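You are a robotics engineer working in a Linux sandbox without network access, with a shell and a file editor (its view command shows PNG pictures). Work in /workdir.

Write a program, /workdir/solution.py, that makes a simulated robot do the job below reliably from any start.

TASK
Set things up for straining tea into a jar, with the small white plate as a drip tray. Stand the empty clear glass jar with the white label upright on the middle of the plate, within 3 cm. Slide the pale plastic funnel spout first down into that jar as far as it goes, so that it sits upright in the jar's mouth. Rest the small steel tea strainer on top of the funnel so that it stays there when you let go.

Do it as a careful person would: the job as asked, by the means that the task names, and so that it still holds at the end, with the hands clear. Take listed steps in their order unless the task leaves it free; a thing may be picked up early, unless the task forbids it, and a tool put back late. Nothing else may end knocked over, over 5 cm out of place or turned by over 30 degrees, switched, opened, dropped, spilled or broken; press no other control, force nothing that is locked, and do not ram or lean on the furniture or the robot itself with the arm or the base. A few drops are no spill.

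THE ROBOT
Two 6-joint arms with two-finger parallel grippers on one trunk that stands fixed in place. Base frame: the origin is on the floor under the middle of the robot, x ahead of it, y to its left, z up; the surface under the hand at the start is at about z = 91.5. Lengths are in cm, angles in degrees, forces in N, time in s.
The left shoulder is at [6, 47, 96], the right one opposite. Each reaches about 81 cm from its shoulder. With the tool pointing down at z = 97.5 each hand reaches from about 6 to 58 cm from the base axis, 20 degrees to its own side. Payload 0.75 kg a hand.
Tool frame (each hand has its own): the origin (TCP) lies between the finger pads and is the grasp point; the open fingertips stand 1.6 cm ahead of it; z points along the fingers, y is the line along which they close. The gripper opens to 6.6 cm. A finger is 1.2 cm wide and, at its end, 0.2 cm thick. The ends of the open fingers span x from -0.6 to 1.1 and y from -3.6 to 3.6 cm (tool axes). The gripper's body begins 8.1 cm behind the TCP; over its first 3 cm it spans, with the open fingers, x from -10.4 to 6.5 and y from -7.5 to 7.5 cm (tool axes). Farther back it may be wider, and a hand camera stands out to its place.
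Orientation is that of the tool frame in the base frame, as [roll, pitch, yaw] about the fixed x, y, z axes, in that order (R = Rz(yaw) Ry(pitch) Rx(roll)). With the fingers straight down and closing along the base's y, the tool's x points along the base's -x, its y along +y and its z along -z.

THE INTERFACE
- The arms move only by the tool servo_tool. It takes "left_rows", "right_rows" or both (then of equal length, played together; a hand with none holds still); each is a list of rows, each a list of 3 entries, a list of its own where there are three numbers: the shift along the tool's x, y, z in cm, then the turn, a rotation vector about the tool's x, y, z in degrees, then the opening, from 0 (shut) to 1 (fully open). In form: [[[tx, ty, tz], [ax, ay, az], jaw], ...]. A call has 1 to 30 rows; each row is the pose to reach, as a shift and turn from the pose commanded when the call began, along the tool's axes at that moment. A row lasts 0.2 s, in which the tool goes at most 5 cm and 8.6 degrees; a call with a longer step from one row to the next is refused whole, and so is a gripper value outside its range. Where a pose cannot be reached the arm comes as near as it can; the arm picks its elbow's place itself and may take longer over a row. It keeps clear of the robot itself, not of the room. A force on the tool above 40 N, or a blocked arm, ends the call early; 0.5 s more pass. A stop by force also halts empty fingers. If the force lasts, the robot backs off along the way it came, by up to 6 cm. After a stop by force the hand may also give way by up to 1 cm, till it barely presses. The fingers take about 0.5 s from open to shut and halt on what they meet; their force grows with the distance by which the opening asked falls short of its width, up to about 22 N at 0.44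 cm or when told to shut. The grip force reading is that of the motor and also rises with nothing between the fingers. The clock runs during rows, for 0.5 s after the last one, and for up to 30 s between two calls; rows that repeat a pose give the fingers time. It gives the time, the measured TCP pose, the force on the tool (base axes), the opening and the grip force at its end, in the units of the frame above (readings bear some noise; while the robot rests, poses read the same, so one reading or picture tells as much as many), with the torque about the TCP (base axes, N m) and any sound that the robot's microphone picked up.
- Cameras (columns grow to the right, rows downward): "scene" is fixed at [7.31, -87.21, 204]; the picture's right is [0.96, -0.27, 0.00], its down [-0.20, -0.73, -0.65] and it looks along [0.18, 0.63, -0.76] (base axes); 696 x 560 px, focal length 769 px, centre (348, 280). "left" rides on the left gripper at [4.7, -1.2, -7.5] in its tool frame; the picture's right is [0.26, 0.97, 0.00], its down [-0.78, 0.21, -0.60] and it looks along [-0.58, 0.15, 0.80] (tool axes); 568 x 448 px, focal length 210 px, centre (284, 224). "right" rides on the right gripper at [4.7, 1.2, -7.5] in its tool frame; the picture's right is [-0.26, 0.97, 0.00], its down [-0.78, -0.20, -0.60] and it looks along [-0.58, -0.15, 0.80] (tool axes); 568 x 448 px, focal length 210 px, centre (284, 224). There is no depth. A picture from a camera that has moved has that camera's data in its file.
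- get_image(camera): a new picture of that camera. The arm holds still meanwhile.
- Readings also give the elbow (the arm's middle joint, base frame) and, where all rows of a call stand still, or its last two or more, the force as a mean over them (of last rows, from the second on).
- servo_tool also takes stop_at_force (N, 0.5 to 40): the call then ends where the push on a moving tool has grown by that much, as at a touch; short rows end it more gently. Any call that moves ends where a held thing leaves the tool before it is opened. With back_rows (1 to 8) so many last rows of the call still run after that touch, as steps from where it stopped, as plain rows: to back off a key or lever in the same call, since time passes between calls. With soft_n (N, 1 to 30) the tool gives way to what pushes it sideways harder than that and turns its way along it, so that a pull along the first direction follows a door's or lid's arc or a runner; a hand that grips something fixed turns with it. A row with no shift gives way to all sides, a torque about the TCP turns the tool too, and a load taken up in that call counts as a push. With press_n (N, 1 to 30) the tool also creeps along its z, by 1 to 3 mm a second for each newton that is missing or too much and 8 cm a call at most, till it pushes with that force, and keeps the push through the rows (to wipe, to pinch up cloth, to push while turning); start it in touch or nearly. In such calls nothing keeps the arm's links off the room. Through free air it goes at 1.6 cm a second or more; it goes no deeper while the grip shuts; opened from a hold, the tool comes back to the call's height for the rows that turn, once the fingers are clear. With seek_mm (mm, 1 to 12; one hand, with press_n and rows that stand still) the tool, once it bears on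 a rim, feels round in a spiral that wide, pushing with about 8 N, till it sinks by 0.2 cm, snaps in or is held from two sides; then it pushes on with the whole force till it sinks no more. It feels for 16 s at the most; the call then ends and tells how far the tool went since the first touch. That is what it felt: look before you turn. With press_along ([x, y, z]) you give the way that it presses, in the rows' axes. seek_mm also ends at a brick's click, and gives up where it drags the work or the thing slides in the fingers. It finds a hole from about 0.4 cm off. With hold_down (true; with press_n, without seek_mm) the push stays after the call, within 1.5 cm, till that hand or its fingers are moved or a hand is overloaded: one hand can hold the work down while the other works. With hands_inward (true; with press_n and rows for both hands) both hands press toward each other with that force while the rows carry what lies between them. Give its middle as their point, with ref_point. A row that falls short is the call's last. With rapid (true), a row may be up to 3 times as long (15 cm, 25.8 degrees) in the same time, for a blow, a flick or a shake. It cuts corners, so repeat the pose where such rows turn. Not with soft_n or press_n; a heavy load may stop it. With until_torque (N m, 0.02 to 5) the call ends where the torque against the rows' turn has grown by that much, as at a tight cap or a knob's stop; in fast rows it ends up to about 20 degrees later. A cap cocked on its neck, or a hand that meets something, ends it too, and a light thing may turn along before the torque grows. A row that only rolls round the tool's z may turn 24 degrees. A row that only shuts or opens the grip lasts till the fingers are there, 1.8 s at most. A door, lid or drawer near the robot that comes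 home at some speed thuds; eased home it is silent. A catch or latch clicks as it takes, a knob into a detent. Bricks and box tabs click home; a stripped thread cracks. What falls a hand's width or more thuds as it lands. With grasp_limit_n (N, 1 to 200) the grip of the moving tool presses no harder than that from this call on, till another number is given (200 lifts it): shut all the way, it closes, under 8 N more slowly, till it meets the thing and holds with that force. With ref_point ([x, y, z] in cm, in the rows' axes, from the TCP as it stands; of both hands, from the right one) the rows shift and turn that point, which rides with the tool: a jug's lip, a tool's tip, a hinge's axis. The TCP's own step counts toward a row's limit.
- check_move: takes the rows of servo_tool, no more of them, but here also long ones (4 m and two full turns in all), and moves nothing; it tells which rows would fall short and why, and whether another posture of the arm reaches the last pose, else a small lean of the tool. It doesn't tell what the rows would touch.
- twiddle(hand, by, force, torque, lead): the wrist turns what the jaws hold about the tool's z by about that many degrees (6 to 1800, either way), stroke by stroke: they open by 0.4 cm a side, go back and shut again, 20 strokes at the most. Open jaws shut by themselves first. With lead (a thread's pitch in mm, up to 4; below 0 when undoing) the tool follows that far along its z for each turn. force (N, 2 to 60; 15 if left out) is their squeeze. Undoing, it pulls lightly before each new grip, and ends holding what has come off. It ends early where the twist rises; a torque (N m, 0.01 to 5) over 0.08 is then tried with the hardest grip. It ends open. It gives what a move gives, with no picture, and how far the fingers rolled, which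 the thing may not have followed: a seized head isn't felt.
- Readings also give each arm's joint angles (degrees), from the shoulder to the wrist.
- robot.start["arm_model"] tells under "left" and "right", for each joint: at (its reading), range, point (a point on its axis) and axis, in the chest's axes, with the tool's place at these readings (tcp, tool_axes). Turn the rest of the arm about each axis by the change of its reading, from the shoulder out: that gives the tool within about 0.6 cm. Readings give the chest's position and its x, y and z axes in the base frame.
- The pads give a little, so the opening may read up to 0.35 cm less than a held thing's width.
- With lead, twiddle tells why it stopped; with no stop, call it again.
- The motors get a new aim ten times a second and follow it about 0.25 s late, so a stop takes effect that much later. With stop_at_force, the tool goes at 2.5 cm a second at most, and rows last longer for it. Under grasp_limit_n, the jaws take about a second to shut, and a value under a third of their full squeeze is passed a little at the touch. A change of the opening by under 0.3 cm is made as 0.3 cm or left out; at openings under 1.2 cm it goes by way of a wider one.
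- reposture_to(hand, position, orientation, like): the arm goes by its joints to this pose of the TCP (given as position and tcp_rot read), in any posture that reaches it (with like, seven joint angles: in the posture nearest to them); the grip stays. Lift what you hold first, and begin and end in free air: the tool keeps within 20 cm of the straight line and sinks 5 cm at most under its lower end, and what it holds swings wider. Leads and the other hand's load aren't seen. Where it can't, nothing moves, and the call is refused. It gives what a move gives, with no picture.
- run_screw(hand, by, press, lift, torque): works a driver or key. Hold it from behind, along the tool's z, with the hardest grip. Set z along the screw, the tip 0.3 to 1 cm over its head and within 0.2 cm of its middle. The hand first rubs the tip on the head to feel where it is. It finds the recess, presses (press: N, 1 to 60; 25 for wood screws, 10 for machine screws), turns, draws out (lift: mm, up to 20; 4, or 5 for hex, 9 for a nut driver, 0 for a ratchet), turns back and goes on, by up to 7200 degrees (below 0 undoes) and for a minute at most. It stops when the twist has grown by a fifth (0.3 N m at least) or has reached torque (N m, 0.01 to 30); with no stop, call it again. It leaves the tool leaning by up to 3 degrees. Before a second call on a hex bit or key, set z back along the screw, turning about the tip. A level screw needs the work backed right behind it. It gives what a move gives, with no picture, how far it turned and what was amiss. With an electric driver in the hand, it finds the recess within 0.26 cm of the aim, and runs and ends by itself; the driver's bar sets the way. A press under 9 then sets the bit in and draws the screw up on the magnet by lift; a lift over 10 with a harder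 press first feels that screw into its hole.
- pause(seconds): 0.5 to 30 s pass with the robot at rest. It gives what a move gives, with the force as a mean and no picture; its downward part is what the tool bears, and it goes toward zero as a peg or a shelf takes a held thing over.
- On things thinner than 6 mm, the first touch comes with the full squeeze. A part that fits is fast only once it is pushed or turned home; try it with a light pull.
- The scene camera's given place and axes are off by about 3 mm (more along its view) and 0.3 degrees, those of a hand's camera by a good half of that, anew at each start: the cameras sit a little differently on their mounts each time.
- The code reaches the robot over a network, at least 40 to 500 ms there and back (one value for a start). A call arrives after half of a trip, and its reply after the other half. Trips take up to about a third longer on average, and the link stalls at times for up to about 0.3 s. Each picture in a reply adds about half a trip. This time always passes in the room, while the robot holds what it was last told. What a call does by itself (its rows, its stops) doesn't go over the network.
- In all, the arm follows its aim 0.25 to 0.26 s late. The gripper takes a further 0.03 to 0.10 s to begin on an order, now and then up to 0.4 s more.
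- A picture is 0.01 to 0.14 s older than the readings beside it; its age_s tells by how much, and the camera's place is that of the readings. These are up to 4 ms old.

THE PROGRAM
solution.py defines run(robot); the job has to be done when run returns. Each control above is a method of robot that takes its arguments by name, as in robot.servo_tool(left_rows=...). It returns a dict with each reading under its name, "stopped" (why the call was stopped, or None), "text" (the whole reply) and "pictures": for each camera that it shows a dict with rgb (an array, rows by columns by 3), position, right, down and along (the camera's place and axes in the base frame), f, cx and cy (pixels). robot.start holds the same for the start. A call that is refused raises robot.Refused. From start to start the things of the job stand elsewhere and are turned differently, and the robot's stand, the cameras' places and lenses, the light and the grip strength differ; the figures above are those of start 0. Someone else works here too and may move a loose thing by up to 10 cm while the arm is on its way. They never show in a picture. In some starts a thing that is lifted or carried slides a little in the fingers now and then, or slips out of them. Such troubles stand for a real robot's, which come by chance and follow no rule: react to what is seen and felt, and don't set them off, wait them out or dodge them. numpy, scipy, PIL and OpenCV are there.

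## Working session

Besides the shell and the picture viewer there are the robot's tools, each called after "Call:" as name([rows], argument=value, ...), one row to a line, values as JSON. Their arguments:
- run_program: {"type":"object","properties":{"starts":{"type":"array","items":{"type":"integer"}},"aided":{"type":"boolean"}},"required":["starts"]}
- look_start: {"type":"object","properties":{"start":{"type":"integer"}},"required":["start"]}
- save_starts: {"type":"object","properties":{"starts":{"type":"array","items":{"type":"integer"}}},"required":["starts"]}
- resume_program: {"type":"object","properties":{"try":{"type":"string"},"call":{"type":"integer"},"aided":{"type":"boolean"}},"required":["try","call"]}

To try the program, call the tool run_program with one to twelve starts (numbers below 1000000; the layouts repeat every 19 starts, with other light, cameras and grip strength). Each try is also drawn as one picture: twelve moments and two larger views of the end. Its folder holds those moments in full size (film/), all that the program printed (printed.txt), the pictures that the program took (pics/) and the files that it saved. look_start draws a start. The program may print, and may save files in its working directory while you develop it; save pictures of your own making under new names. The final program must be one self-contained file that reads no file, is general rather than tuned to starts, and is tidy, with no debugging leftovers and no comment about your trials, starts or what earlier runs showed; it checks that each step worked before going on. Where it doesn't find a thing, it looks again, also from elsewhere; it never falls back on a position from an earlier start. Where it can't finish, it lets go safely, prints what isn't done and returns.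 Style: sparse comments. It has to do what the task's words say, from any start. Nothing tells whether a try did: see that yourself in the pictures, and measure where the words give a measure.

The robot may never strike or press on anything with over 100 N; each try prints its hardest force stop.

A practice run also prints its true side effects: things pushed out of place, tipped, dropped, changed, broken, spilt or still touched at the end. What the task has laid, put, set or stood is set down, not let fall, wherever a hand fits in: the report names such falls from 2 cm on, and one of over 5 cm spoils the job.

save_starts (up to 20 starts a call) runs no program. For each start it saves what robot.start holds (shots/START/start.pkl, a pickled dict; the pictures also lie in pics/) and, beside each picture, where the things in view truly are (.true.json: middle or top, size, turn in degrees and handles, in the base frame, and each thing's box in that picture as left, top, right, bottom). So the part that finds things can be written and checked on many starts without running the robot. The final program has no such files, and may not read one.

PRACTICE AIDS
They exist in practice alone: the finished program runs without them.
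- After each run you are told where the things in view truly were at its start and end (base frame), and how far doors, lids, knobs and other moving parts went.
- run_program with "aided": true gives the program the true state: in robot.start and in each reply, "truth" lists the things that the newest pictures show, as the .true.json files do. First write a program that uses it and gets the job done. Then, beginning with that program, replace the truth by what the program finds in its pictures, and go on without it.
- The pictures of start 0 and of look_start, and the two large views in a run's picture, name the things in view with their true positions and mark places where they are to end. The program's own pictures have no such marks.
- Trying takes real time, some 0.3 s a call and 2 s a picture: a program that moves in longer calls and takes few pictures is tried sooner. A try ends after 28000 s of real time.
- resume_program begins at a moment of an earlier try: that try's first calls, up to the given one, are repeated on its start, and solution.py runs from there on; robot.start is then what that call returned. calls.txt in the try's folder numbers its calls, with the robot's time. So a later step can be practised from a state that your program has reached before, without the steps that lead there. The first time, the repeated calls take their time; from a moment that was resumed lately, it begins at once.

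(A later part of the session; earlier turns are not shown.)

Call:
run_program(starts=[128,129,130,131,132,133,134])

```text
start 128: the program ran to its end; ended at 323 s after 122 calls; force stops 0; side effects: none; picture: runs/034_start128/film.png
truly, at the start (base frame, cm): glass jar middle [42.2, 13.0, 96.7], turned 22.0 degrees; side plate middle [34.3, -5.8, 92.0], turned 2.0 degrees; funnel middle [41.0, -23.0, 99.0], turned -90.0 degrees; glass jar top [42.2, 13.0, 91.4], turned 22.0 degrees; tea strainer middle [31.0, 17.0, 93.4], turned -90.0 degrees; tumbler middle [41.0, -23.0, 95.6], turned -90.0 degrees; front left ring knob middle [26.4, -50.2, 81.2], turned to 0.0 degrees (shut 0.0, open 180.0); scouring sponge middle [48.0, 26.0, 92.4]; front right ring knob middle [26.4, -57.4, 81.2], turned to 0.0 degrees (shut 0.0, open 180.0); tomato middle [57.0, 30.8, 95.5], turned 160.0 degrees; apricot middle [54.3, 26.6, 94.9], turned -90.0 degrees; teapot lid middle [52.8, 66.6, 92.5], turned -80.0 degrees; rear left ring knob middle [26.4, -64.6, 81.2], turned to 0.0 degrees (shut 0.0, open 180.0); tomato middle [55.4, 22.4, 95.4], turned 110.0 degrees; cutlery drawer middle [46.1, 40.2, 77.5], slid to 0.0 (shut 0.0, open 37.0); glass teapot middle [65.5, 57.8, 96.9], turned -84.0 degrees
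truly, at the end (base frame, cm): glass jar middle [34.2, -6.0, 97.3], turned 22.0 degrees; side plate middle [34.3, -5.8, 92.0], turned 2.0 degrees; funnel middle [34.2, -5.8, 99.6], turned -96.0 degrees; glass jar top [34.2, -6.0, 92.0], turned 22.0 degrees; tea strainer middle [33.5, -2.1, 106.7], turned -81.0 degrees; rear left ring knob middle [26.4, -64.6, 81.2], turned to 0.0 degrees (shut 0.0, open 180.0); front right ring knob middle [26.4, -57.4, 81.2], turned to 0.0 degrees (shut 0.0, open 180.0); rear right ring knob middle [26.4, -71.8, 81.2], turned to 0.0 degrees (shut 0.0, open 180.0); front left ring knob middle [26.4, -50.2, 81.2], turned to 0.0 degrees (shut 0.0, open 180.0); oven heat knob middle [26.4, -79.0, 81.2], turned to 0.0 degrees (shut 0.0, open 220.0); oven lamp knob middle [26.4, -86.2, 81.2], turned to 0.0 degrees (shut 0.0, open 60.0); teapot lid middle [52.8, 66.6, 92.5], turned -80.0 degrees
truly, parts that move: front left ring knob turns from 0 (shut) to 180 (open) degrees: 0 at the start, 0 to 0 on the way, 0 at the end; front right ring knob turns from 0 (shut) to 180 (open) degrees: 0 at the start, 0 to 0 on the way, 0 at the end; rear left ring knob turns from 0 (shut) to 180 (open) degrees: 0 at the start, 0 to 0 on the way, 0 at the end; cutlery drawer slides from 0 (shut) to 370 (open) mm: 0 at the start, 0 to 0 on the way, 0 at the end; rear right ring knob turns from 0 (shut) to 180 (open) degrees: 0 at the start, 0 to 0 on the way, 0 at the end; oven heat knob turns from 0 (shut) to 220 (open) degrees: 0 at the start, 0 to 0 on the way, 0 at the end; oven lamp knob turns from 0 (shut) to 60 (open) degrees: 0 at the start, 0 to 0 on the way, 0 at the end; utensil drawer slides from 0 (shut) to 370 (open) mm: 0 at the start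, 0 to 0 on the way, 0 at the end

start 129: the program ran to its end; ended at 315 s after 129 calls; force stops 0; side effects: none; picture: runs/034_start129/film.png
truly, at the start (base frame, cm): glass jar middle [47.7, 18.3, 96.7], turned 19.0 degrees; side plate middle [41.0, 0.0, 92.0], turned -90.0 degrees; funnel middle [46.0, -18.0, 99.0], turned -90.0 degrees; glass jar top [47.7, 18.3, 91.4], turned 19.0 degrees; tea strainer middle [34.4, 23.5, 93.4], turned 90.0 degrees; front left ring knob middle [31.4, -45.2, 81.2], turned to 0.0 degrees (shut 0.0, open 180.0); front right ring knob middle [31.4, -52.4, 81.2], turned to 0.0 degrees (shut 0.0, open 180.0); rear left ring knob middle [31.4, -59.6, 81.2], turned to 0.0 degrees (shut 0.0, open 180.0); tumbler middle [46.0, -18.0, 95.6], turned -90.0 degrees; rear right ring knob middle [31.4, -66.8, 81.2], turned to 0.0 degrees (shut 0.0, open 180.0); blender plug middle [56.2, 5.7, 92.7], turned -58.0 degrees; scouring sponge middle [53.0, 31.0, 92.4]; oven heat knob middle [31.4, -74.0, 81.2], turned to 0.0 degrees (shut 0.0, open 220.0); cooling rack middle [67.8, -64.7, 95.7], turned -90.0 degrees; tomato middle [60.4, 27.4, 95.4], turned 110.0 degrees
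truly, at the end (base frame, cm): glass jar middle [40.7, 0.0, 97.3], turned 18.0 degrees; side plate middle [41.0, 0.0, 92.0], turned -90.0 degrees; funnel middle [41.1, 0.0, 99.6], turned -85.0 degrees; glass jar top [40.7, 0.0, 92.0], turned 18.0 degrees; tea strainer middle [38.2, 3.2, 106.3], turned -49.0 degrees; rear left ring knob middle [31.4, -59.6, 81.2], turned to 0.0 degrees (shut 0.0, open 180.0); rear right ring knob middle [31.4, -66.8, 81.2], turned to 0.0 degrees (shut 0.0, open 180.0); front right ring knob middle [31.4, -52.4, 81.2], turned to 0.0 degrees (shut 0.0, open 180.0); oven heat knob middle [31.4, -74.0, 81.2], turned to 0.0 degrees (shut 0.0, open 220.0); front left ring knob middle [31.4, -45.2, 81.2], turned to 0.0 degrees (shut 0.0, open 180.0); oven lamp knob middle [31.4, -81.2, 81.2], turned to 0.0 degrees (shut 0.0, open 60.0); teapot lid middle [57.8, 71.6, 92.5], turned -80.0 degrees
truly, parts that move: front left ring knob turns from 0 (shut) to 180 (open) degrees: 0 at the start, 0 to 0 on the way, 0 at the end; front right ring knob turns from 0 (shut) to 180 (open) degrees: 0 at the start, 0 to 0 on the way, 0 at the end; rear left ring knob turns from 0 (shut) to 180 (open) degrees: 0 at the start, 0 to 0 on the way, 0 at the end; rear right ring knob turns from 0 (shut) to 180 (open) degrees: 0 at the start, 0 to 0 on the way, 0 at the end; oven heat knob turns from 0 (shut) to 220 (open) degrees: 0 at the start, 0 to 0 on the way, 0 at the end; oven lamp knob turns from 0 (shut) to 60 (open) degrees: 0 at the start, 0 to 0 on the way, 0 at the end; utensil drawer slides from 0 (shut) to 370 (open) mm: 0 at the start, 0 to 0 on the way, 0 at the end; blender button slides from 0 (shut) to 2 (open) mm: -0 at the start, -0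 to -0 on the way, -0 at the end
Trying again: the strainer is not where it was.

start 130: the program ran to its end; ended at 294 s after 115 calls; force stops 0; side effects: none; picture: runs/034_start130/film.png
truly, at the start (base frame, cm): glass jar middle [41.4, 21.4, 96.7], turned 15.0 degrees; side plate middle [36.0, 5.0, 92.0], turned -90.0 degrees; funnel middle [41.0, -13.0, 99.0], turned -90.0 degrees; glass jar top [41.4, 21.4, 91.4], turned 15.0 degrees; tea strainer middle [29.2, 28.3, 93.4], turned 100.0 degrees; blender plug middle [51.2, 10.7, 92.7], turned -58.0 degrees; front right ring knob middle [26.4, -47.4, 81.2], turned to 0.0 degrees (shut 0.0, open 180.0); front left ring knob middle [26.4, -40.2, 81.2], turned to 0.0 degrees (shut 0.0, open 180.0); rear left ring knob middle [26.4, -54.6, 81.2], turned to 0.0 degrees (shut 0.0, open 180.0); tomato middle [65.7, 19.0, 112.0], turned 61.0 degrees; scouring sponge middle [48.0, 36.0, 92.4]; tomato middle [66.0, 25.2, 112.2], turned 9.0 degrees; tomato middle [55.4, 32.4, 95.4], turned 110.0 degrees; rear right ring knob middle [26.4, -61.8, 81.2], turned to 0.0 degrees (shut 0.0, open 180.0); lime middle [59.6, 26.2, 96.0], turned -89.0 degrees; cooling rack middle [62.8, -59.7, 95.7], turned -90.0 degrees
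truly, at the end (base frame, cm): glass jar middle [35.8, 4.9, 97.3], turned 29.0 degrees; side plate middle [36.0, 5.0, 92.0], turned -90.0 degrees; funnel middle [35.6, 4.7, 99.6], turned -79.0 degrees; glass jar top [35.8, 4.9, 92.0], turned 29.0 degrees; tea strainer middle [32.1, 6.6, 106.5], turned -21.0 degrees; rear right ring knob middle [26.4, -61.8, 81.2], turned to 0.0 degrees (shut 0.0, open 180.0); rear left ring knob middle [26.4, -54.6, 81.2], turned to 0.0 degrees (shut 0.0, open 180.0); oven heat knob middle [26.4, -69.0, 81.2], turned to 0.0 degrees (shut 0.0, open 220.0); front right ring knob middle [26.4, -47.4, 81.2], turned to 0.0 degrees (shut 0.0, open 180.0); oven lamp knob middle [26.4, -76.2, 81.2], turned to 0.0 degrees (shut 0.0, open 60.0); front left ring knob middle [26.4, -40.2, 81.2], turned to 0.0 degrees (shut 0.0, open 180.0); scouring sponge middle [48.0, 36.0, 92.4]; cutlery drawer middle [46.1, 50.2, 77.5], slid to 0.0 (shut 0.0, open 37.0)
truly, parts that move: front right ring knob turns from 0 (shut) to 180 (open) degrees: 0 at the start, 0 to 0 on the way, 0 at the end; front left ring knob turns from 0 (shut) to 180 (open) degrees: 0 at the start, 0 to 0 on the way, 0 at the end; rear left ring knob turns from 0 (shut) to 180 (open) degrees: 0 at the start, 0 to 0 on the way, 0 at the end; rear right ring knob turns from 0 (shut) to 180 (open) degrees: 0 at the start, 0 to 0 on the way, 0 at the end; oven heat knob turns from 0 (shut) to 220 (open) degrees: 0 at the start, 0 to 0 on the way, 0 at the end; oven lamp knob turns from 0 (shut) to 60 (open) degrees: 0 at the start, 0 to 0 on the way, 0 at the end; cutlery drawer slides from 0 (shut) to 370 (open) mm: 0 at the start, 0 to 0 on the way, 0 at the end; utensil drawer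 slides from 0 (shut) to 370 (open) mm: 0 at the start, 0 to 0 on the way, 0 at the end

start 131: the program ran to its end; ended at 318 s after 129 calls; force stops 0; side effects: none; picture: runs/034_start131/film.png
truly, at the start (base frame, cm): glass jar middle [52.0, 17.1, 96.7], turned -96.0 degrees; side plate middle [46.0, 0.0, 92.0], turned -90.0 degrees; funnel middle [51.0, -18.0, 99.0], turned -90.0 degrees; glass jar top [52.0, 17.1, 91.4], turned -96.0 degrees; tea strainer middle [40.3, 27.4, 93.4], turned -99.0 degrees; front left ring knob middle [36.4, -45.2, 81.2], turned to 0.0 degrees (shut 0.0, open 180.0); front right ring knob middle [36.4, -52.4, 81.2], turned to 0.0 degrees (shut 0.0, open 180.0); rear left ring knob middle [36.4, -59.6, 81.2], turned to 0.0 degrees (shut 0.0, open 180.0); rear right ring knob middle [36.4, -66.8, 81.2], turned to 0.0 degrees (shut 0.0, open 180.0); tumbler middle [51.0, -18.0, 95.6], turned -90.0 degrees; oven heat knob middle [36.4, -74.0, 81.2], turned to 0.0 degrees (shut 0.0, open 220.0)
truly, at the end (base frame, cm): glass jar middle [45.9, -0.1, 97.3], turned -121.0 degrees; side plate middle [46.0, 0.0, 92.0], turned -90.0 degrees; funnel middle [45.9, 0.3, 99.6], turned -96.0 degrees; glass jar top [45.9, -0.1, 92.0], turned -121.0 degrees; tea strainer middle [44.0, 3.3, 106.8], turned -60.0 degrees; rear left ring knob middle [36.4, -59.6, 81.2], turned to 0.0 degrees (shut 0.0, open 180.0); rear right ring knob middle [36.4, -66.8, 81.2], turned to 0.0 degrees (shut 0.0, open 180.0); front right ring knob middle [36.4, -52.4, 81.2], turned to 0.0 degrees (shut 0.0, open 180.0); oven heat knob middle [36.4, -74.0, 81.2], turned to 0.0 degrees (shut 0.0, open 220.0); front left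 ring knob middle [36.4, -45.2, 81.2], turned to 0.0 degrees (shut 0.0, open 180.0); oven lamp knob middle [36.4, -81.2, 81.2], turned to 0.0 degrees (shut 0.0, open 60.0)
truly, parts that move: front left ring knob turns from 0 (shut) to 180 (open) degrees: 0 at the start, 0 to 0 on the way, 0 at the end; front right ring knob turns from 0 (shut) to 180 (open) degrees: 0 at the start, 0 to 0 on the way, 0 at the end; rear left ring knob turns from 0 (shut) to 180 (open) degrees: 0 at the start, 0 to 0 on the way, 0 at the end; rear right ring knob turns from 0 (shut) to 180 (open) degrees: 0 at the start, 0 to 0 on the way, 0 at the end; oven heat knob turns from 0 (shut) to 220 (open) degrees: 0 at the start, 0 to 0 on the way, 0 at the end; oven lamp knob turns from 0 (shut) to 60 (open) degrees: 0 at the start, 0 to 0 on the way, 0 at the end; utensil drawer slides from 0 (shut) to 370 (open) mm: 0 at the start, 0 to 0 on the way, 0 at the end; blender button slides from 0 (shut) to 2 (open) mm: -0 at the start, -0 to -0 on the way, -0 at the end
Trying again: the jar is not where it was.

start 132: the program ran to its end; ended at 404 s after 156 calls; force stops 0; side effects: none; picture: runs/034_start132/film.png
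truly, at the start (base frame, cm): glass jar middle [50.3, 11.1, 96.7], turned 84.0 degrees; side plate middle [46.0, -5.0, 92.0], turned -90.0 degrees; funnel middle [51.0, -23.0, 99.0], turned -90.0 degrees; glass jar top [50.3, 11.1, 91.4], turned 84.0 degrees; tea strainer middle [41.0, 17.0, 93.4], turned -90.0 degrees; tumbler middle [51.0, -23.0, 95.6], turned -90.0 degrees; scouring sponge middle [58.0, 26.0, 92.4]; salt lid middle [67.8, -16.2, 104.8], turned -142.0 degrees
truly, at the end (base frame, cm): glass jar middle [46.2, -4.8, 97.3], turned 42.0 degrees; side plate middle [46.0, -5.0, 92.0], turned -90.0 degrees; funnel middle [46.2, -4.9, 99.6], turned -110.0 degrees; glass jar top [46.2, -4.8, 92.0], turned 42.0 degrees; tea strainer middle [44.1, -1.2, 106.5], turned -61.0 degrees; rear left ring knob middle [36.4, -64.6, 81.2], turned to 0.0 degrees (shut 0.0, open 180.0); front right ring knob middle [36.4, -57.4, 81.2], turned to 0.0 degrees (shut 0.0, open 180.0); rear right ring knob middle [36.4, -71.8, 81.2], turned to 0.0 degrees (shut 0.0, open 180.0); front left ring knob middle [36.4, -50.2, 81.2], turned to 0.0 degrees (shut 0.0, open 180.0); oven heat knob middle [36.4, -79.0, 81.2], turned to 0.0 degrees (shut 0.0, open 220.0); oven lamp knob middle [36.4, -86.2, 81.2], turned to 0.0 degrees (shut 0.0, open 60.0)
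truly, parts that move: rear left ring knob turns from 0 (shut) to 180 (open) degrees: 0 at the start, 0 to 0 on the way, 0 at the end; front right ring knob turns from 0 (shut) to 180 (open) degrees: 0 at the start, 0 to 0 on the way, 0 at the end; rear right ring knob turns from 0 (shut) to 180 (open) degrees: 0 at the start, 0 to 0 on the way, 0 at the end; front left ring knob turns from 0 (shut) to 180 (open) degrees: 0 at the start, 0 to 0 on the way, 0 at the end; oven heat knob turns from 0 (shut) to 220 (open) degrees: 0 at the start, 0 to 0 on the way, 0 at the end; oven lamp knob turns from 0 (shut) to 60 (open) degrees: 0 at the start, 0 to 0 on the way, 0 at the end; utensil drawer slides from 0 (shut) to 370 (open) mm: 0 at the start, 0 to 0 on the way, 0 at the end; blender button slides from 0 (shut) to 2 (open) mm: -0 at the start, -0 to -0 on the way, -0 at the end
Trying again: the right arm fell short.

start 133: the program ran to its end; ended at 290 s after 125 calls; force stops 1, the hardest at 43 N; side effects: none; picture: runs/034_start133/film.png
truly, at the start (base frame, cm): glass jar middle [42.1, 18.6, 96.7], turned -9.0 degrees; side plate middle [36.0, 0.0, 92.0], turned -90.0 degrees; funnel middle [41.0, -18.0, 99.0], turned -90.0 degrees; glass jar top [42.1, 18.6, 91.4], turned -9.0 degrees; tea strainer middle [29.4, 23.7, 93.4], turned 95.0 degrees; front left ring knob middle [26.4, -45.2, 81.2], turned to 0.0 degrees (shut 0.0, open 180.0); blender plug middle [51.2, 5.7, 92.7], turned -58.0 degrees; tumbler middle [41.0, -18.0, 95.6], turned -90.0 degrees; scouring sponge middle [48.0, 31.0, 92.4]; tomato middle [65.7, 14.0, 112.0], turned 61.0 degrees; tomato middle [55.4, 27.4, 95.4], turned 110.0 degrees; cooling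 rack middle [62.8, -64.7, 95.7], turned -90.0 degrees; tomato middle [66.0, 20.2, 112.2], turned 9.0 degrees; rye loaf middle [65.0, -64.6, 103.0]; salt lid middle [57.8, -11.2, 104.8], turned -142.0 degrees; lime middle [59.6, 21.2, 96.0], turned -89.0 degrees
truly, at the end (base frame, cm): glass jar middle [35.8, 0.1, 97.3], turned -22.0 degrees; side plate middle [36.0, 0.0, 92.0], turned -90.0 degrees; funnel middle [35.9, 0.1, 99.6], turned -40.0 degrees; glass jar top [35.8, 0.1, 92.0], turned -22.0 degrees; tea strainer middle [33.0, 3.0, 106.5], turned -48.0 degrees; rear left ring knob middle [26.4, -59.6, 81.2], turned to 0.0 degrees (shut 0.0, open 180.0); front right ring knob middle [26.4, -52.4, 81.2], turned to 0.0 degrees (shut 0.0, open 180.0); rear right ring knob middle [26.4, -66.8, 81.2], turned to 0.0 degrees (shut 0.0, open 180.0); front left ring knob middle [26.4, -45.2, 81.2], turned to 0.0 degrees (shut 0.0, open 180.0); oven heat knob middle [26.4, -74.0, 81.2], turned to 0.0 degrees (shut 0.0, open 220.0); oven lamp knob middle [26.4, -81.2, 81.2], turned to 0.0 degrees (shut 0.0, open 60.0); teapot lid middle [52.8, 71.6, 92.5], turned -80.0 degrees; cutlery drawer middle [46.1, 45.2, 77.5], slid to 0.0 (shut 0.0, open 37.0); scouring sponge middle [48.0, 31.0, 92.4]
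truly, parts that move: front left ring knob turns from 0 (shut) to 180 (open) degrees: 0 at the start, 0 to 0 on the way, 0 at the end; cutlery drawer slides from 0 (shut) to 370 (open) mm: 0 at the start, 0 to 0 on the way, 0 at the end; front right ring knob turns from 0 (shut) to 180 (open) degrees: 0 at the start, 0 to 0 on the way, 0 at the end; rear left ring knob turns from 0 (shut) to 180 (open) degrees: 0 at the start, 0 to 0 on the way, 0 at the end; utensil drawer slides from 0 (shut) to 370 (open) mm: 0 at the start, 0 to 0 on the way, 0 at the end; blender button slides from 0 (shut) to 2 (open) mm: -0 at the start, -0 to -0 on the way, -0 at the end; rear right ring knob turns from 0 (shut) to 180 (open) degrees: 0 at the start, 0 to 0 on the way, 0 at the end; oven heat knob turns from 0 (shut) to 220 (open) degrees: 0 at the start, 0 to 0 on the way, 0 at the end

start 134: the program ran to its end; ended at 280 s after 117 calls; force stops 0; side effects: none; picture: runs/034_start134/film.png
truly, at the start (base frame, cm): glass jar middle [47.8, 22.6, 96.7], turned 62.0 degrees; side plate middle [41.0, 5.0, 92.0], turned -90.0 degrees; funnel middle [46.0, -13.0, 99.0], turned -90.0 degrees; glass jar top [47.8, 22.6, 91.4], turned 62.0 degrees; tea strainer middle [35.0, 31.3, 93.4], turned -83.0 degrees; front right ring knob middle [31.4, -47.4, 81.2], turned to 0.0 degrees (shut 0.0, open 180.0); front left ring knob middle [31.4, -40.2, 81.2], turned to 0.0 degrees (shut 0.0, open 180.0); rear left ring knob middle [31.4, -54.6, 81.2], turned to 0.0 degrees (shut 0.0, open 180.0); rear right ring knob middle [31.4, -61.8, 81.2], turned to 0.0 degrees (shut 0.0, open 180.0); scouring sponge middle [53.0, 36.0, 92.4]; blender plug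 middle [56.2, 10.7, 92.7], turned -58.0 degrees; tomato middle [60.4, 32.4, 95.4], turned 110.0 degrees; oven heat knob middle [31.4, -69.0, 81.2], turned to 0.0 degrees (shut 0.0, open 220.0); apricot middle [59.3, 36.6, 94.9], turned -90.0 degrees; tomato middle [70.7, 19.0, 112.0], turned 61.0 degrees; lime middle [64.6, 26.2, 96.0], turned -89.0 degrees
truly, at the end (base frame, cm): glass jar middle [40.6, 4.7, 97.3], turned 69.0 degrees; side plate middle [41.0, 5.0, 92.0], turned -90.0 degrees; funnel middle [40.6, 5.1, 99.6], turned -87.0 degrees; tea strainer middle [40.0, 8.9, 106.9], turned -79.0 degrees; rear right ring knob middle [31.4, -61.8, 81.2], turned to 0.0 degrees (shut 0.0, open 180.0); rear left ring knob middle [31.4, -54.6, 81.2], turned to 0.0 degrees (shut 0.0, open 180.0); oven heat knob middle [31.4, -69.0, 81.2], turned to 0.0 degrees (shut 0.0, open 220.0); front right ring knob middle [31.4, -47.4, 81.2], turned to 0.0 degrees (shut 0.0, open 180.0); oven lamp knob middle [31.4, -76.2, 81.2], turned to 0.0 degrees (shut 0.0, open 60.0); front left ring knob middle [31.4, -40.2, 81.2], turned to 0.0 degrees (shut 0.0, open 180.0)
truly, parts that move: front right ring knob turns from 0 (shut) to 180 (open) degrees: 0 at the start, 0 to 0 on the way, 0 at the end; front left ring knob turns from 0 (shut) to 180 (open) degrees: 0 at the start, 0 to 0 on the way, 0 at the end; rear left ring knob turns from 0 (shut) to 180 (open) degrees: 0 at the start, 0 to 0 on the way, 0 at the end; rear right ring knob turns from 0 (shut) to 180 (open) degrees: 0 at the start, 0 to 0 on the way, 0 at the end; oven heat knob turns from 0 (shut) to 220 (open) degrees: 0 at the start, 0 to 0 on the way, 0 at the end; oven lamp knob turns from 0 (shut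) to 60 (open) degrees: 0 at the start, 0 to 0 on the way, 0 at the end; utensil drawer slides from 0 (shut) to 370 (open) mm: 0 at the start, 0 to 0 on the way, 0 at the end; blender button slides from 0 (shut) to 2 (open) mm: -0 at the start, -0 to -0 on the way, -0 at the end
```

```bash
cd /workdir && ls runs | tail -10 && cmp solution.py final_v3.py && wc -l solution.py && cat runs/034_start133/calls.txt | head -150
```

```text
033_start44
033_start46
033_start47
034_start128
034_start129
034_start130
034_start131
034_start132
034_start133
034_start134
1196 solution.py
1 3.3 s servo_tool
2 5.9 s servo_tool
3 6.0 s get_image
4 6.2 s get_image
5 10.6 s servo_tool
6 10.6 s get_image
7 12.8 s servo_tool
8 12.9 s get_image
9 15.1 s servo_tool
10 15.2 s get_image
11 20.3 s servo_tool
12 24.1 s servo_tool
13 24.2 s get_image
14 26.4 s servo_tool
15 26.5 s get_image
16 28.8 s servo_tool
17 28.8 s get_image
18 34.0 s servo_tool
19 34.1 s get_image
20 61.1 s servo_tool
21 61.1 s get_image
22 62.0 s get_image
23 67.9 s servo_tool
24 67.9 s get_image
25 68.5 s get_image
26 72.0 s servo_tool
27 72.0 s get_image
28 72.6 s get_image
29 76.5 s servo_tool
30 77.5 s servo_tool
31 78.9 s servo_tool
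32 80.6 s servo_tool
33 81.6 s servo_tool
34 81.7 s get_image
35 88.7 s servo_tool
36 92.7 s servo_tool
37 93.7 s servo_tool
38 93.7 s get_image
39 94.7 s get_image
40 95.2 s get_image
41 101.3 s servo_tool
42 102.5 s servo_tool
43 104.3 s servo_tool
44 107.1 s servo_tool
45 108.2 s servo_tool
46 108.2 s get_image
47 109.1 s get_image
48 110.0 s get_image
49 117.4 s servo_tool
50 120.7 s servo_tool
51 120.8 s get_image
52 121.8 s get_image
53 129.8 s servo_tool
54 129.8 s get_image
55 130.4 s get_image
56 133.6 s servo_tool
57 133.7 s get_image
58 134.2 s get_image
59 139.1 s servo_tool
60 140.1 s servo_tool
61 141.0 s servo_tool
62 142.4 s servo_tool
63 144.9 s servo_tool
64 145.0 s get_image
65 152.3 s servo_tool
66 157.0 s servo_tool
67 158.0 s servo_tool
68 158.1 s get_image
69 159.9 s get_image
70 160.5 s get_image
71 168.8 s servo_tool
72 169.7 s servo_tool
73 170.7 s servo_tool
74 171.7 s servo_tool
75 171.7 s get_image
76 173.3 s get_image
77 174.2 s get_image
78 181.2 s servo_tool
79 182.4 s servo_tool
80 183.8 s servo_tool
81 185.5 s servo_tool
82 190.4 s servo_tool
83 190.5 s get_image
84 191.1 s get_image
85 191.8 s get_image
86 201.1 s servo_tool
87 203.6 s servo_tool
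88 203.6 s get_image
89 204.3 s get_image
90 213.2 s servo_tool
91 214.2 s servo_tool
92 214.3 s get_image
93 214.7 s get_image
94 218.8 s servo_tool
95 219.7 s servo_tool
96 219.8 s get_image
97 220.1 s get_image
98 224.0 s servo_tool
99 225.0 s servo_tool
100 225.9 s servo_tool
101 226.9 s servo_tool
102 228.4 s servo_tool
103 228.5 s get_image
104 235.6 s servo_tool
105 242.4 s servo_tool
106 247.9 s servo_tool
107 248.9 s servo_tool
108 248.9 s get_image
109 250.3 s get_image
110 251.3 s get_image
111 256.6 s servo_tool
112 257.6 s servo_tool
113 257.6 s get_image
114 259.1 s get_image
115 259.9 s get_image
116 265.8 s servo_tool
117 267.0 s servo_tool
118 268.7 s servo_tool
119 271.0 s servo_tool
120 272.3 s servo_tool
121 272.4 s get_image
122 273.0 s get_image
123 273.7 s get_image
124 283.6 s servo_tool
125 289.6 s servo_tool
```

```bash
cd /workdir && cat solution.py | sed -n 1,420p
```

```text
"""Stands the jar on the plate, seats the funnel in the jar and rests the strainer on the funnel. Units: cm and degrees."""

from contextlib import suppress
from itertools import product

import cv2
import numpy as np
from scipy.optimize import least_squares
from scipy.spatial.transform import Rotation

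UP = np.array([0.0, 0.0, 1.0])


def unit(v):
    return np.asarray(v, float) / np.linalg.norm(v)


def turn(vec):
    return cv2.Rodrigues(np.radians(np.asarray(vec, float)))[0]


def turn_of(rot):
    return Rotation.from_matrix(rot).as_rotvec(degrees=True)


def heading(deg):
    return np.array([np.cos(np.radians(deg)), np.sin(np.radians(deg)), 0.0])


def bearing(v):
    return np.degrees(np.arctan2(v[1], v[0]))


def wrap(deg, period=360):
    return (deg + period / 2) % period - period / 2


def swing(a, b):
    """Smallest rotation vector that takes direction a to b."""
    axis = np.cross(a, b)
    size = np.linalg.norm(axis)
    return axis / max(size, 1e-9) * np.degrees(np.arctan2(size, np.dot(a, b)))


def pose(place=(0, 0, 0), rot=np.eye(3)):
    out = np.eye(4)
    out[:3, :3], out[:3, 3] = rot, place
    return out


def inverse(frame):
    return pose(-frame[:3, :3].T @ frame[:3, 3], frame[:3, :3].T)


def apply(frame, points):
    return np.asarray(points, float) @ frame[:3, :3].T + frame[:3, 3]


def shifted(frame, by):
    return pose(frame[:3, 3] + by, frame[:3, :3])


def backed(tool, by):
    return shifted(tool, -by * tool[:3, 2])


def tilt(frame):
    return np.linalg.norm(swing(frame[:3, 2], UP))


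def apart(frame, other):
    """Distance between two poses, seen from above."""
    return np.linalg.norm((frame - other)[:2, 3])


def alike(frame, other, within):
    return np.abs((frame - other) * [15, 15, 15, 1]).max() < within


def clearance(balls, others):
    return (np.linalg.norm(balls[:, None, :3] - others[:, :3], axis=2) - balls[:, 3:] - others[:, 3]).min()


def tool_rot(towards, lean=0.0, spin=0.0):
    """Fingers down, then leaning towards a bearing, then spun about themselves."""
    return turn([0, 0, towards]) @ turn([0, 180 - lean, 0]) @ turn([0, 0, spin])


class Arm:
    """One arm. Poses are true ones: the error of its readings, found by its camera, is allowed for."""

    FRICTION_LAG = np.array([0.15, 0.75, 0.55, 0.1, 0.25, 0.1])
    ERROR = np.array([3, 3, 3, 0.6, 0.6, 0.6])
    FINGER = [(0.1, 1.1, 0.5), (0.9, -1.7, 1.2), (2, -5.5, 2.4)]
    BODY = [(0, 0, -11.5, 4), (0, 0, -17, 4), (0, 5, -10.5, 2.8), (0, -5, -10.5, 2.8),
            (5, 0, -10, 3), (-5, 0, -11.5, 3), (-10, 0, -12, 3.2)]

    def __init__(self, robot, side):
        self.robot, self.side = robot, side
        model = robot.start["arm_model"][side]
        points = np.array(model["point"])
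        self.shoulder = points[1] + robot.start["chest position"]
        self.upper = np.linalg.norm(points[3] - points[1])
        self.fore = np.linalg.norm(points[5] - points[3])
        self.hand = np.linalg.norm(model["tcp"] - points[5])
        self.jaw, self.error, self.lag, self.checked = 1.0, np.zeros(6), np.zeros(6), np.eye(4)
        self.take(robot.start)

    def take(self, reply):
        rot = Rotation.from_euler("xyz", reply[self.side + "_tcp_rot"], degrees=True)
        self.read = pose(reply[self.side + "_position"], rot.as_matrix())
        self.base, self.reply = self.read, reply
        self.sense(reply)

    def sense(self, reply):
        self.opening = reply[self.side + "_opening"]

    @property
    def tool(self):
        return nudged(self.read, self.error, self.read[:3, 3])

    @property
    def doubt(self):
        """How far the error may have changed since the camera last found it."""
        step = inverse(self.checked) @ self.read
        return self.ERROR * min(1, 0.15 + np.linalg.norm(step[:3, 3]) / 40 + np.linalg.norm(turn_of(step[:3, :3])) / 130)

    def as_read(self, tool):
        return nudged(tool, -self.error, tool[:3, 3])

    def to_wrist(self, tool):
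        return tool[:3, 3] - self.hand * tool[:3, 2] - self.shoulder

    def joints(self, tool):
        to_wrist = self.to_wrist(tool)
        span = min(np.linalg.norm(to_wrist), self.upper + self.fore - 0.01)
        rise = np.degrees(np.arctan2(np.hypot(*to_wrist[:2]), to_wrist[2]))
        upper = rise - np.degrees(np.arccos((span ** 2 + self.upper ** 2 - self.fore ** 2) / (2 * span * self.upper)))
        fore = rise + np.degrees(np.arccos((span ** 2 + self.fore ** 2 - self.upper ** 2) / (2 * span * self.fore)))
        local = turn([0, -fore, 0]) @ turn([0, 0, -bearing(to_wrist)]) @ tool[:3, :3]
        bend = np.degrees(np.arccos(np.clip(local[2, 2], -1, 1)))
        return np.array([bearing(to_wrist), upper, fore - upper, bearing(local[:, 2]), bend, bearing(local[2] * [-1, 1, 0])])

    def links(self, joints):
        """The elbow's and the wrist's place, and the tool's pose."""
        rot = turn(UP * joints[0]) @ turn([0, joints[1], 0])
        elbow = self.shoulder + self.upper * rot[:, 2]
        rot = rot @ turn([0, joints[2], 0])
        wrist = elbow + self.fore * rot[:, 2]
        rot = rot @ turn(UP * joints[3]) @ turn([0, joints[4], 0]) @ turn(UP * joints[5])
        return elbow, wrist, pose(wrist + self.hand * rot[:, 2], rot)

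    def balls(self, tool, jaw=None):
        """Balls that fill the hand at this pose, the fingertips first: place and radius."""
        half = 3.3 * (jaw or self.jaw)
        fingers = [(0, side * (half + out), z, radius) for out, z, radius in self.FINGER for side in (1, -1)]
        local = np.array(fingers + self.BODY)
        return np.c_[apply(tool, local[:, :3]), local[:, 3]]

    def bulk(self):
        """Balls that fill the whole arm as it stands."""
        elbow, wrist, _ = self.links(self.joints(self.read))
        along = np.vstack([np.linspace(self.shoulder, elbow, 8), np.linspace(elbow, wrist, 8)])
        return np.vstack([self.balls(self.tool), np.c_[along, np.full(len(along), 4.0)]])

    def slack(self, tool):
        """How far a pose is from the nearest limit, roughly in cm; below zero it is out of reach."""
        tool = self.as_read(tool)
        _, _, elbow, roll, bend, spin = self.joints(tool)
        spare = self.upper + self.fore - 0.8 - np.linalg.norm(self.to_wrist(tool))
        return min(spare, min(135 - elbow, 124 - bend, bend - 18, 171 - abs(spin), 120 - abs(roll)) / 4)

    def short_of(self, tool, back):
        """A pose behind this one, leaning towards the shoulder as far as the wrist needs."""
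        axis = heading(bearing(self.to_wrist(tool)) - 90)
        options = [backed(pose(tool[:3, 3], turn(axis * lean) @ tool[:3, :3]), back) for lean in range(0, 30, 3)]
        return max(options, key=lambda option: min(self.slack(option), 1.2))

    def between(self, start, goal, speed):
        """Poses along a straight line, turning about the vertical the way that the wrist allows."""
        change = goal[:3, :3] @ start[:3, :3].T
        tip = swing(change.T @ UP, UP)
        yaw = turn_of(change @ turn(tip).T)[2]
        shift = goal[:3, 3] - start[:3, 3]
        options = []
        for angle in (yaw, yaw - np.copysign(360, yaw)):
            count = int(max(np.linalg.norm(shift) / speed, (abs(angle) + np.linalg.norm(tip)) / min(3 * speed, 6))) + 1
            path = [pose(start[:3, 3] + shift * t, turn(UP * angle * t) @ turn(tip * t) @ start[:3, :3])
                    for t in np.arange(1, count + 1) / count]
            jump = np.abs(np.diff([self.joints(self.as_read(p))[5] for p in [start] + path])).max()
            if jump < 90:
                return path
            options.append((jump, path))
        return min(options, key=lambda option: option[0])[1]

    def play(self, path, touching=False, **options):
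        """Follows the poses, leading each joint by what friction holds it back."""
        begin = last = self.joints(self.base)
        base, lag, aims = self.base, self.lag, []
        for tool in self.between(nudged(base, self.error, base[:3, 3]), path[0], 4.6) + path[1:]:
            tool = self.as_read(tool)
            now = self.joints(tool)
            lag = np.clip(lag + np.clip(3 * wrap(now - last), -0.8, 0.8), -self.FRICTION_LAG, self.FRICTION_LAG)
            aims.append(self.links(now + lag - self.lag)[2] @ inverse(self.links(now)[2]) @ tool)
            last = now
        for first in range(0, len(aims), 30):
            steps = [inverse(base) @ aim for aim in aims[first:first + 30]]
            rows = [[s[:3, 3].tolist(), turn_of(s[:3, :3]).tolist(), float(self.jaw)] for s in steps]
            self.take(self.robot.servo_tool(**{self.side + "_rows": rows}, **options))
            if self.reply["stopped"] or "out of reach" in self.reply["text"]:
                self.lag = np.zeros(6)
                return False
            base = base @ steps[-1]
        if touching:
            self.base = tool
        end = self.joints(self.base)
        stuck = np.abs(wrap(end - begin)) < 0.3
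        self.lag = np.clip(lag + stuck * wrap(last - end), -self.FRICTION_LAG, self.FRICTION_LAG)
        return True

    def go(self, *goals, speed=3.0, within=None, **options):
        path, last = [], self.tool
        for goal in goals:
            path += self.between(last, goal, speed)
            last = goal
        done, before = self.play(path + [last], **options), np.inf
        while done and within and within < (miss := np.linalg.norm((self.tool - last)[:3, 3])) < 0.8 * before:
            done, before = self.play(self.between(self.tool, last, min(speed, 1.0)) + [last], **options), miss
        return done

    def grip(self, jaw, **options):
        self.jaw = jaw
        return self.play([self.tool] * 3, **options)


COUNTER = 91.0
# Outlines of the fingers in the left hand's picture, shut and open, for a focal length of 210 px.
FINGERS = np.array([
    [[[-99, 180], [140, 183], [205, 188], [288, 170], [252, 320], [230, 460], [-99, 460]],
     [[660, 300], [470, 256], [385, 243], [288, 177], [282, 370], [298, 460], [660, 460]]],
    [[[-99, 152], [60, 160], [130, 160], [219, 157], [125, 350], [35, 460], [-99, 460]],
     [[660, 280], [560, 274], [460, 258], [345, 189], [382, 395], [428, 460], [660, 460]]]]) - [284, 224]


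class View:
    """A picture with its camera's pose."""

    def __init__(self, picture, pivot=None, change=np.zeros(6)):
        self.rgb = np.asarray(picture["rgb"])
        axes = np.array([picture["right"], picture["down"], picture["along"]]).T
        self.read = pose(picture["position"], Rotation.from_matrix(axes).as_matrix())
        self.pivot = self.read[:3, 3] if pivot is None else pivot
        self.correct(change)
        self.f, self.centre = picture["f"], np.array([picture["cx"], picture["cy"]]) - 0.5
        self.log = np.log(self.rgb.astype(np.float32) + 6)
        self.grey = self.log.mean(axis=2)
        self.free, self.maps, self.sure = np.ones(self.grey.shape, np.float32), {}, True

    def correct(self, change):
        self.change, self.frame = change, nudged(self.read, change, self.pivot)

    def hide_fingers(self, side, opening):
        outlines = FINGERS[0] + (FINGERS[1] - FINGERS[0]) * opening / 6.6
        outlines = list((outlines * [1 if side == "left" else -1, 1] * self.f / 210 + self.centre).astype(np.int32))
        for outline in outlines:
            cv2.fillPoly(self.free, [outline], 0)
        cv2.polylines(self.free, outlines, True, 0, 14)

    def hide_balls(self, balls):
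        depths = (balls[:, :3] - self.frame[:3, 3]) @ self.frame[:3, 2]
        for pixel, radius, depth in zip(self.pixels(balls[:, :3]), balls[:, 3], depths):
            if depth > 2 * radius:
                cv2.circle(self.free, (int(pixel[0]), int(pixel[1])), int(radius * self.f / depth), 0, -1)

    def pixels(self, points):
        local = (points - self.frame[:3, 3]) @ self.frame[:3, :3]
        return local[..., :2] / np.maximum(local[..., 2:], 0.05) * self.f + self.centre

    def ground(self, pixels, change):
        """Where the pixels would lie on the counter with this correction of the pose."""
        frame = nudged(self.read, change, self.pivot)
        rays = np.c_[(pixels - self.centre) / self.f, np.ones(len(pixels))] @ frame[:3, :3].T
        return frame[:3, 3] + rays * (frame[2, 3] - COUNTER) / np.maximum(-rays[:, 2:], 0.05)

    def edges(self, colour, level):
        """Per pixel: the doubled direction of any edge, and the direction in which the colour grows."""
        if (colour, level) not in self.maps:
            self.maps = dict(list(self.maps.items())[-2:])
            sigma = 0.7 * 2 ** (level / 2)
            gx, gy = slopes(self.log, 0.8)
            lines = np.dstack([(gx * gx - gy * gy).mean(axis=2), (2 * gx * gy).mean(axis=2)])
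            lines *= (self.free / ((gx * gx + gy * gy).mean(axis=2) + 0.02 ** 2))[..., None]
            steps = np.dstack(slopes(self.log @ np.float32(colour), 1.0)) * self.free[..., None]
            steps = blur(steps / np.sqrt(1 + (steps ** 2).sum(axis=2, keepdims=True)), sigma) * 2.5 * np.hypot(sigma, 1)
            steps /= np.sqrt(0.5 + (steps ** 2).sum(axis=2, keepdims=True))
            lines = blur(lines, sigma) * (1 + (sigma / 1.6) ** 2) ** 0.4
            self.maps[colour, level] = np.dstack([lines, steps, self.free]).astype(np.float32)
        return self.maps[colour, level]

    def plan(self, image, corner, size, step, height=COUNTER):
        """The image as seen from straight above on a level plane: columns along x, rows along y."""
        rot, place = self.frame[:3, :3], self.frame[:3, 3]
        grid = np.array([[step, 0, corner[0]], [0, step, corner[1]], [0, 0, height]]) - np.outer(place, UP)
        lens = np.array([[self.f, 0, self.centre[0]], [0, self.f, self.centre[1]], [0, 0, 1]])
        warp = lens @ rot.T @ grid
        out = cv2.warpPerspective(image, warp, size, flags=cv2.INTER_LINEAR | cv2.WARP_INVERSE_MAP)
        out[np.add.outer(np.arange(size[1]) * warp[2, 1], np.arange(size[0]) * warp[2, 0]) + warp[2, 2] < 1] = 0
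        return out


def blur(image, sigma):
    return cv2.GaussianBlur(image, (0, 0), sigma)


def slopes(image, sigma):
    soft = blur(image, sigma)
    return cv2.Scharr(soft, -1, 1, 0) / 32, cv2.Scharr(soft, -1, 0, 1) / 32


MAP_CORNER, MAP_STEP, MAP_SIZE = np.array([10.0, -60.0]), 0.16, (440, 780)


def grain(view):
    """The fine pattern of the counter from above, and where it was seen."""
    fine = view.plan(view.grey, MAP_CORNER - MAP_STEP / 4, tuple(2 * n for n in MAP_SIZE), MAP_STEP / 2)
    flat = cv2.resize(fine, MAP_SIZE, interpolation=cv2.INTER_AREA)
    detail = blur(flat, 0.9) - blur(flat, 3.5)
    return detail / np.sqrt(blur(detail ** 2, 5) + 2e-5), view.plan(view.free, MAP_CORNER, MAP_SIZE, MAP_STEP) > 0.99


def match_grain(view, reference, reach, half=14, least=0.4):
    """Pairs of a pixel in the view and the point of the counter that it shows."""
    pattern, seen = grain(view)
    seen = cv2.erode(seen.astype(np.uint8), np.ones((2 * half + 1, 2 * half + 1), np.uint8))
    edge, pairs = half + reach, []
    for row in range(edge, MAP_SIZE[1] - edge, 12):
        for col in range(edge, MAP_SIZE[0] - edge, 12):
            point = np.r_[MAP_CORNER + MAP_STEP * np.array([col, row]), COUNTER]
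            ray = view.frame[:3, 3] - point
            if not seen[row, col] or ray @ ray / ray[2] > 110:
                continue
            fit = cv2.matchTemplate(reference[row - edge:row + edge + 1, col - edge:col + edge + 1],
                                    pattern[row - half:row + half + 1, col - half:col + half + 1], cv2.TM_CCOEFF_NORMED)
            _, top, _, (i, j) = cv2.minMaxLoc(fit)
            if top < least or min(i, j) == 0 or max(i, j) == 2 * reach:
                continue
            sides = np.array([[fit[j, i - 1], fit[j, i + 1]], [fit[j - 1, i], fit[j + 1, i]]])
            bow = 2 * top - sides.sum(axis=1)
            if bow.min() > 0.02:
                offset = np.array([i, j]) - reach + (sides[:, 1] - sides[:, 0]) / (2 * bow)
                pairs.append(np.r_[point, point + np.r_[offset * MAP_STEP, 0]])
    pairs = np.array(pairs).reshape(-1, 6)
    return view.pixels(pairs[:, :3]), pairs[:, 3:]


def nudged(frame, change, about):
    """The frame turned about a point by change[:3] and shifted by change[3:]."""
    rot = turn(change[:3])
    return pose(about + rot @ (frame[:3, 3] - about) + change[3:], rot @ frame[:3, :3])


def locate_camera(view, reference, doubt):
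    """Corrects a hand view's pose by the counter's pattern. Gives the number of matches that agree."""
    prior = view.change
    for reach, slack in ((34, 0.6), (8, 0.3), (4, 0.2)):
        pixels, points = match_grain(view, reference, reach)
        if len(points) < 6:
            return 0

        def misses(change):
            return (view.ground(pixels, change) - points)[:, :2]

        now = misses(prior)
        slope = np.stack([(misses(prior + d) - now) / 0.01 for d in np.eye(6) * 0.01], axis=2)
        picks = np.random.default_rng(0).integers(len(points), size=(300, 3))
        rows = slope[picks].reshape(-1, 6, 6) / (slack / 3)
        normal = rows.transpose(0, 2, 1) @ rows + np.diag(doubt ** -2)
        steps = np.linalg.solve(normal, -rows.transpose(0, 2, 1) @ now[picks].reshape(-1, 6, 1) / (slack / 3))[..., 0]
        gaps = np.linalg.norm(now + np.einsum("nij,kj->kni", slope, steps), axis=2)
        best = np.argmax(np.clip(1 - (gaps / slack) ** 2, 0, 1).sum(axis=1) - 0.1 * ((steps / doubt) ** 2).sum(axis=1))
        good = gaps[best] < slack
        view.correct(least_squares(lambda c: np.r_[misses(c)[good].ravel() / slack, (c - prior) / doubt],
                                   prior + steps[best], loss="soft_l1", f_scale=0.7).x)
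    return int(good.sum())


def rounded(angle, power):
    """Points of a unit circle (power 2) or rounded square, and their outward normals."""
    way = np.stack([np.cos(angle), np.sin(angle)], axis=-1)
    normal = np.sign(way) * np.abs(way) ** (power - 1)
    size = (np.abs(way) ** power).sum(axis=-1, keepdims=True) ** (1 / power)
    return way / size, normal / np.linalg.norm(normal, axis=-1, keepdims=True)


class Shape:
    """What a thing shows in a picture: the outline and creases of a turned body, and wires.

    The profile lists radius, height and the strength of the crease there, from the foot up.
    The colour weighs the logarithms of red, green and blue so that the thing stands out by about 1.
    """

    def __init__(self, profile, colour, chance, power=2.0, wires=(), spacing=0.9, clear=False, length=0, core=None):
        profile = np.array(profile, float)
        self.colour, self.chance, self.power, self.clear = colour, chance, float(power), clear
        self.core = core
        self.middle = UP * np.average(profile[:, 1], weights=profile[:, 0] ** 4)
        runs = np.diff(np.vstack([[0, profile[0, 1]], profile[:, :2], [0, profile[-1, 1]]]), axis=0)
        rings, sides = [], []
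        for (radius, z, crease), below, above in zip(profile, runs, runs[1:]):
            count = int(2 * np.pi * radius / spacing)
            for point, out in zip(*rounded((np.arange(count) + z) * 2 * np.pi / max(count, 1), power)):
                rings.append([*point * radius, z, -out[1], out[0], 0, *out * below[1], -below[0], *out * above[1], -above[0], crease])
        for start, run in zip(profile[:-1, :2], runs[1:-1]):
            count = int(np.linalg.norm(run) / spacing + 0.5)
            sides += [[*(start + run * (k + 0.5) / count), run[0] / run[1], side] for k in range(count) for side in (1, -1)]
        for wire in wires:
            for start, run in zip(wire, np.diff(wire, axis=0)):
                count = int(np.linalg.norm(run) / spacing) + 1
                rings += [[*(start + run * (k + 0.5) / count), *run, 0, 0, 0, 0, 0, 0, -1] for k in range(count)]
        self.ends = np.array([[0, 0, profile[0, 1], 1], [-length, 0, profile[-1, 1], 1]])
```

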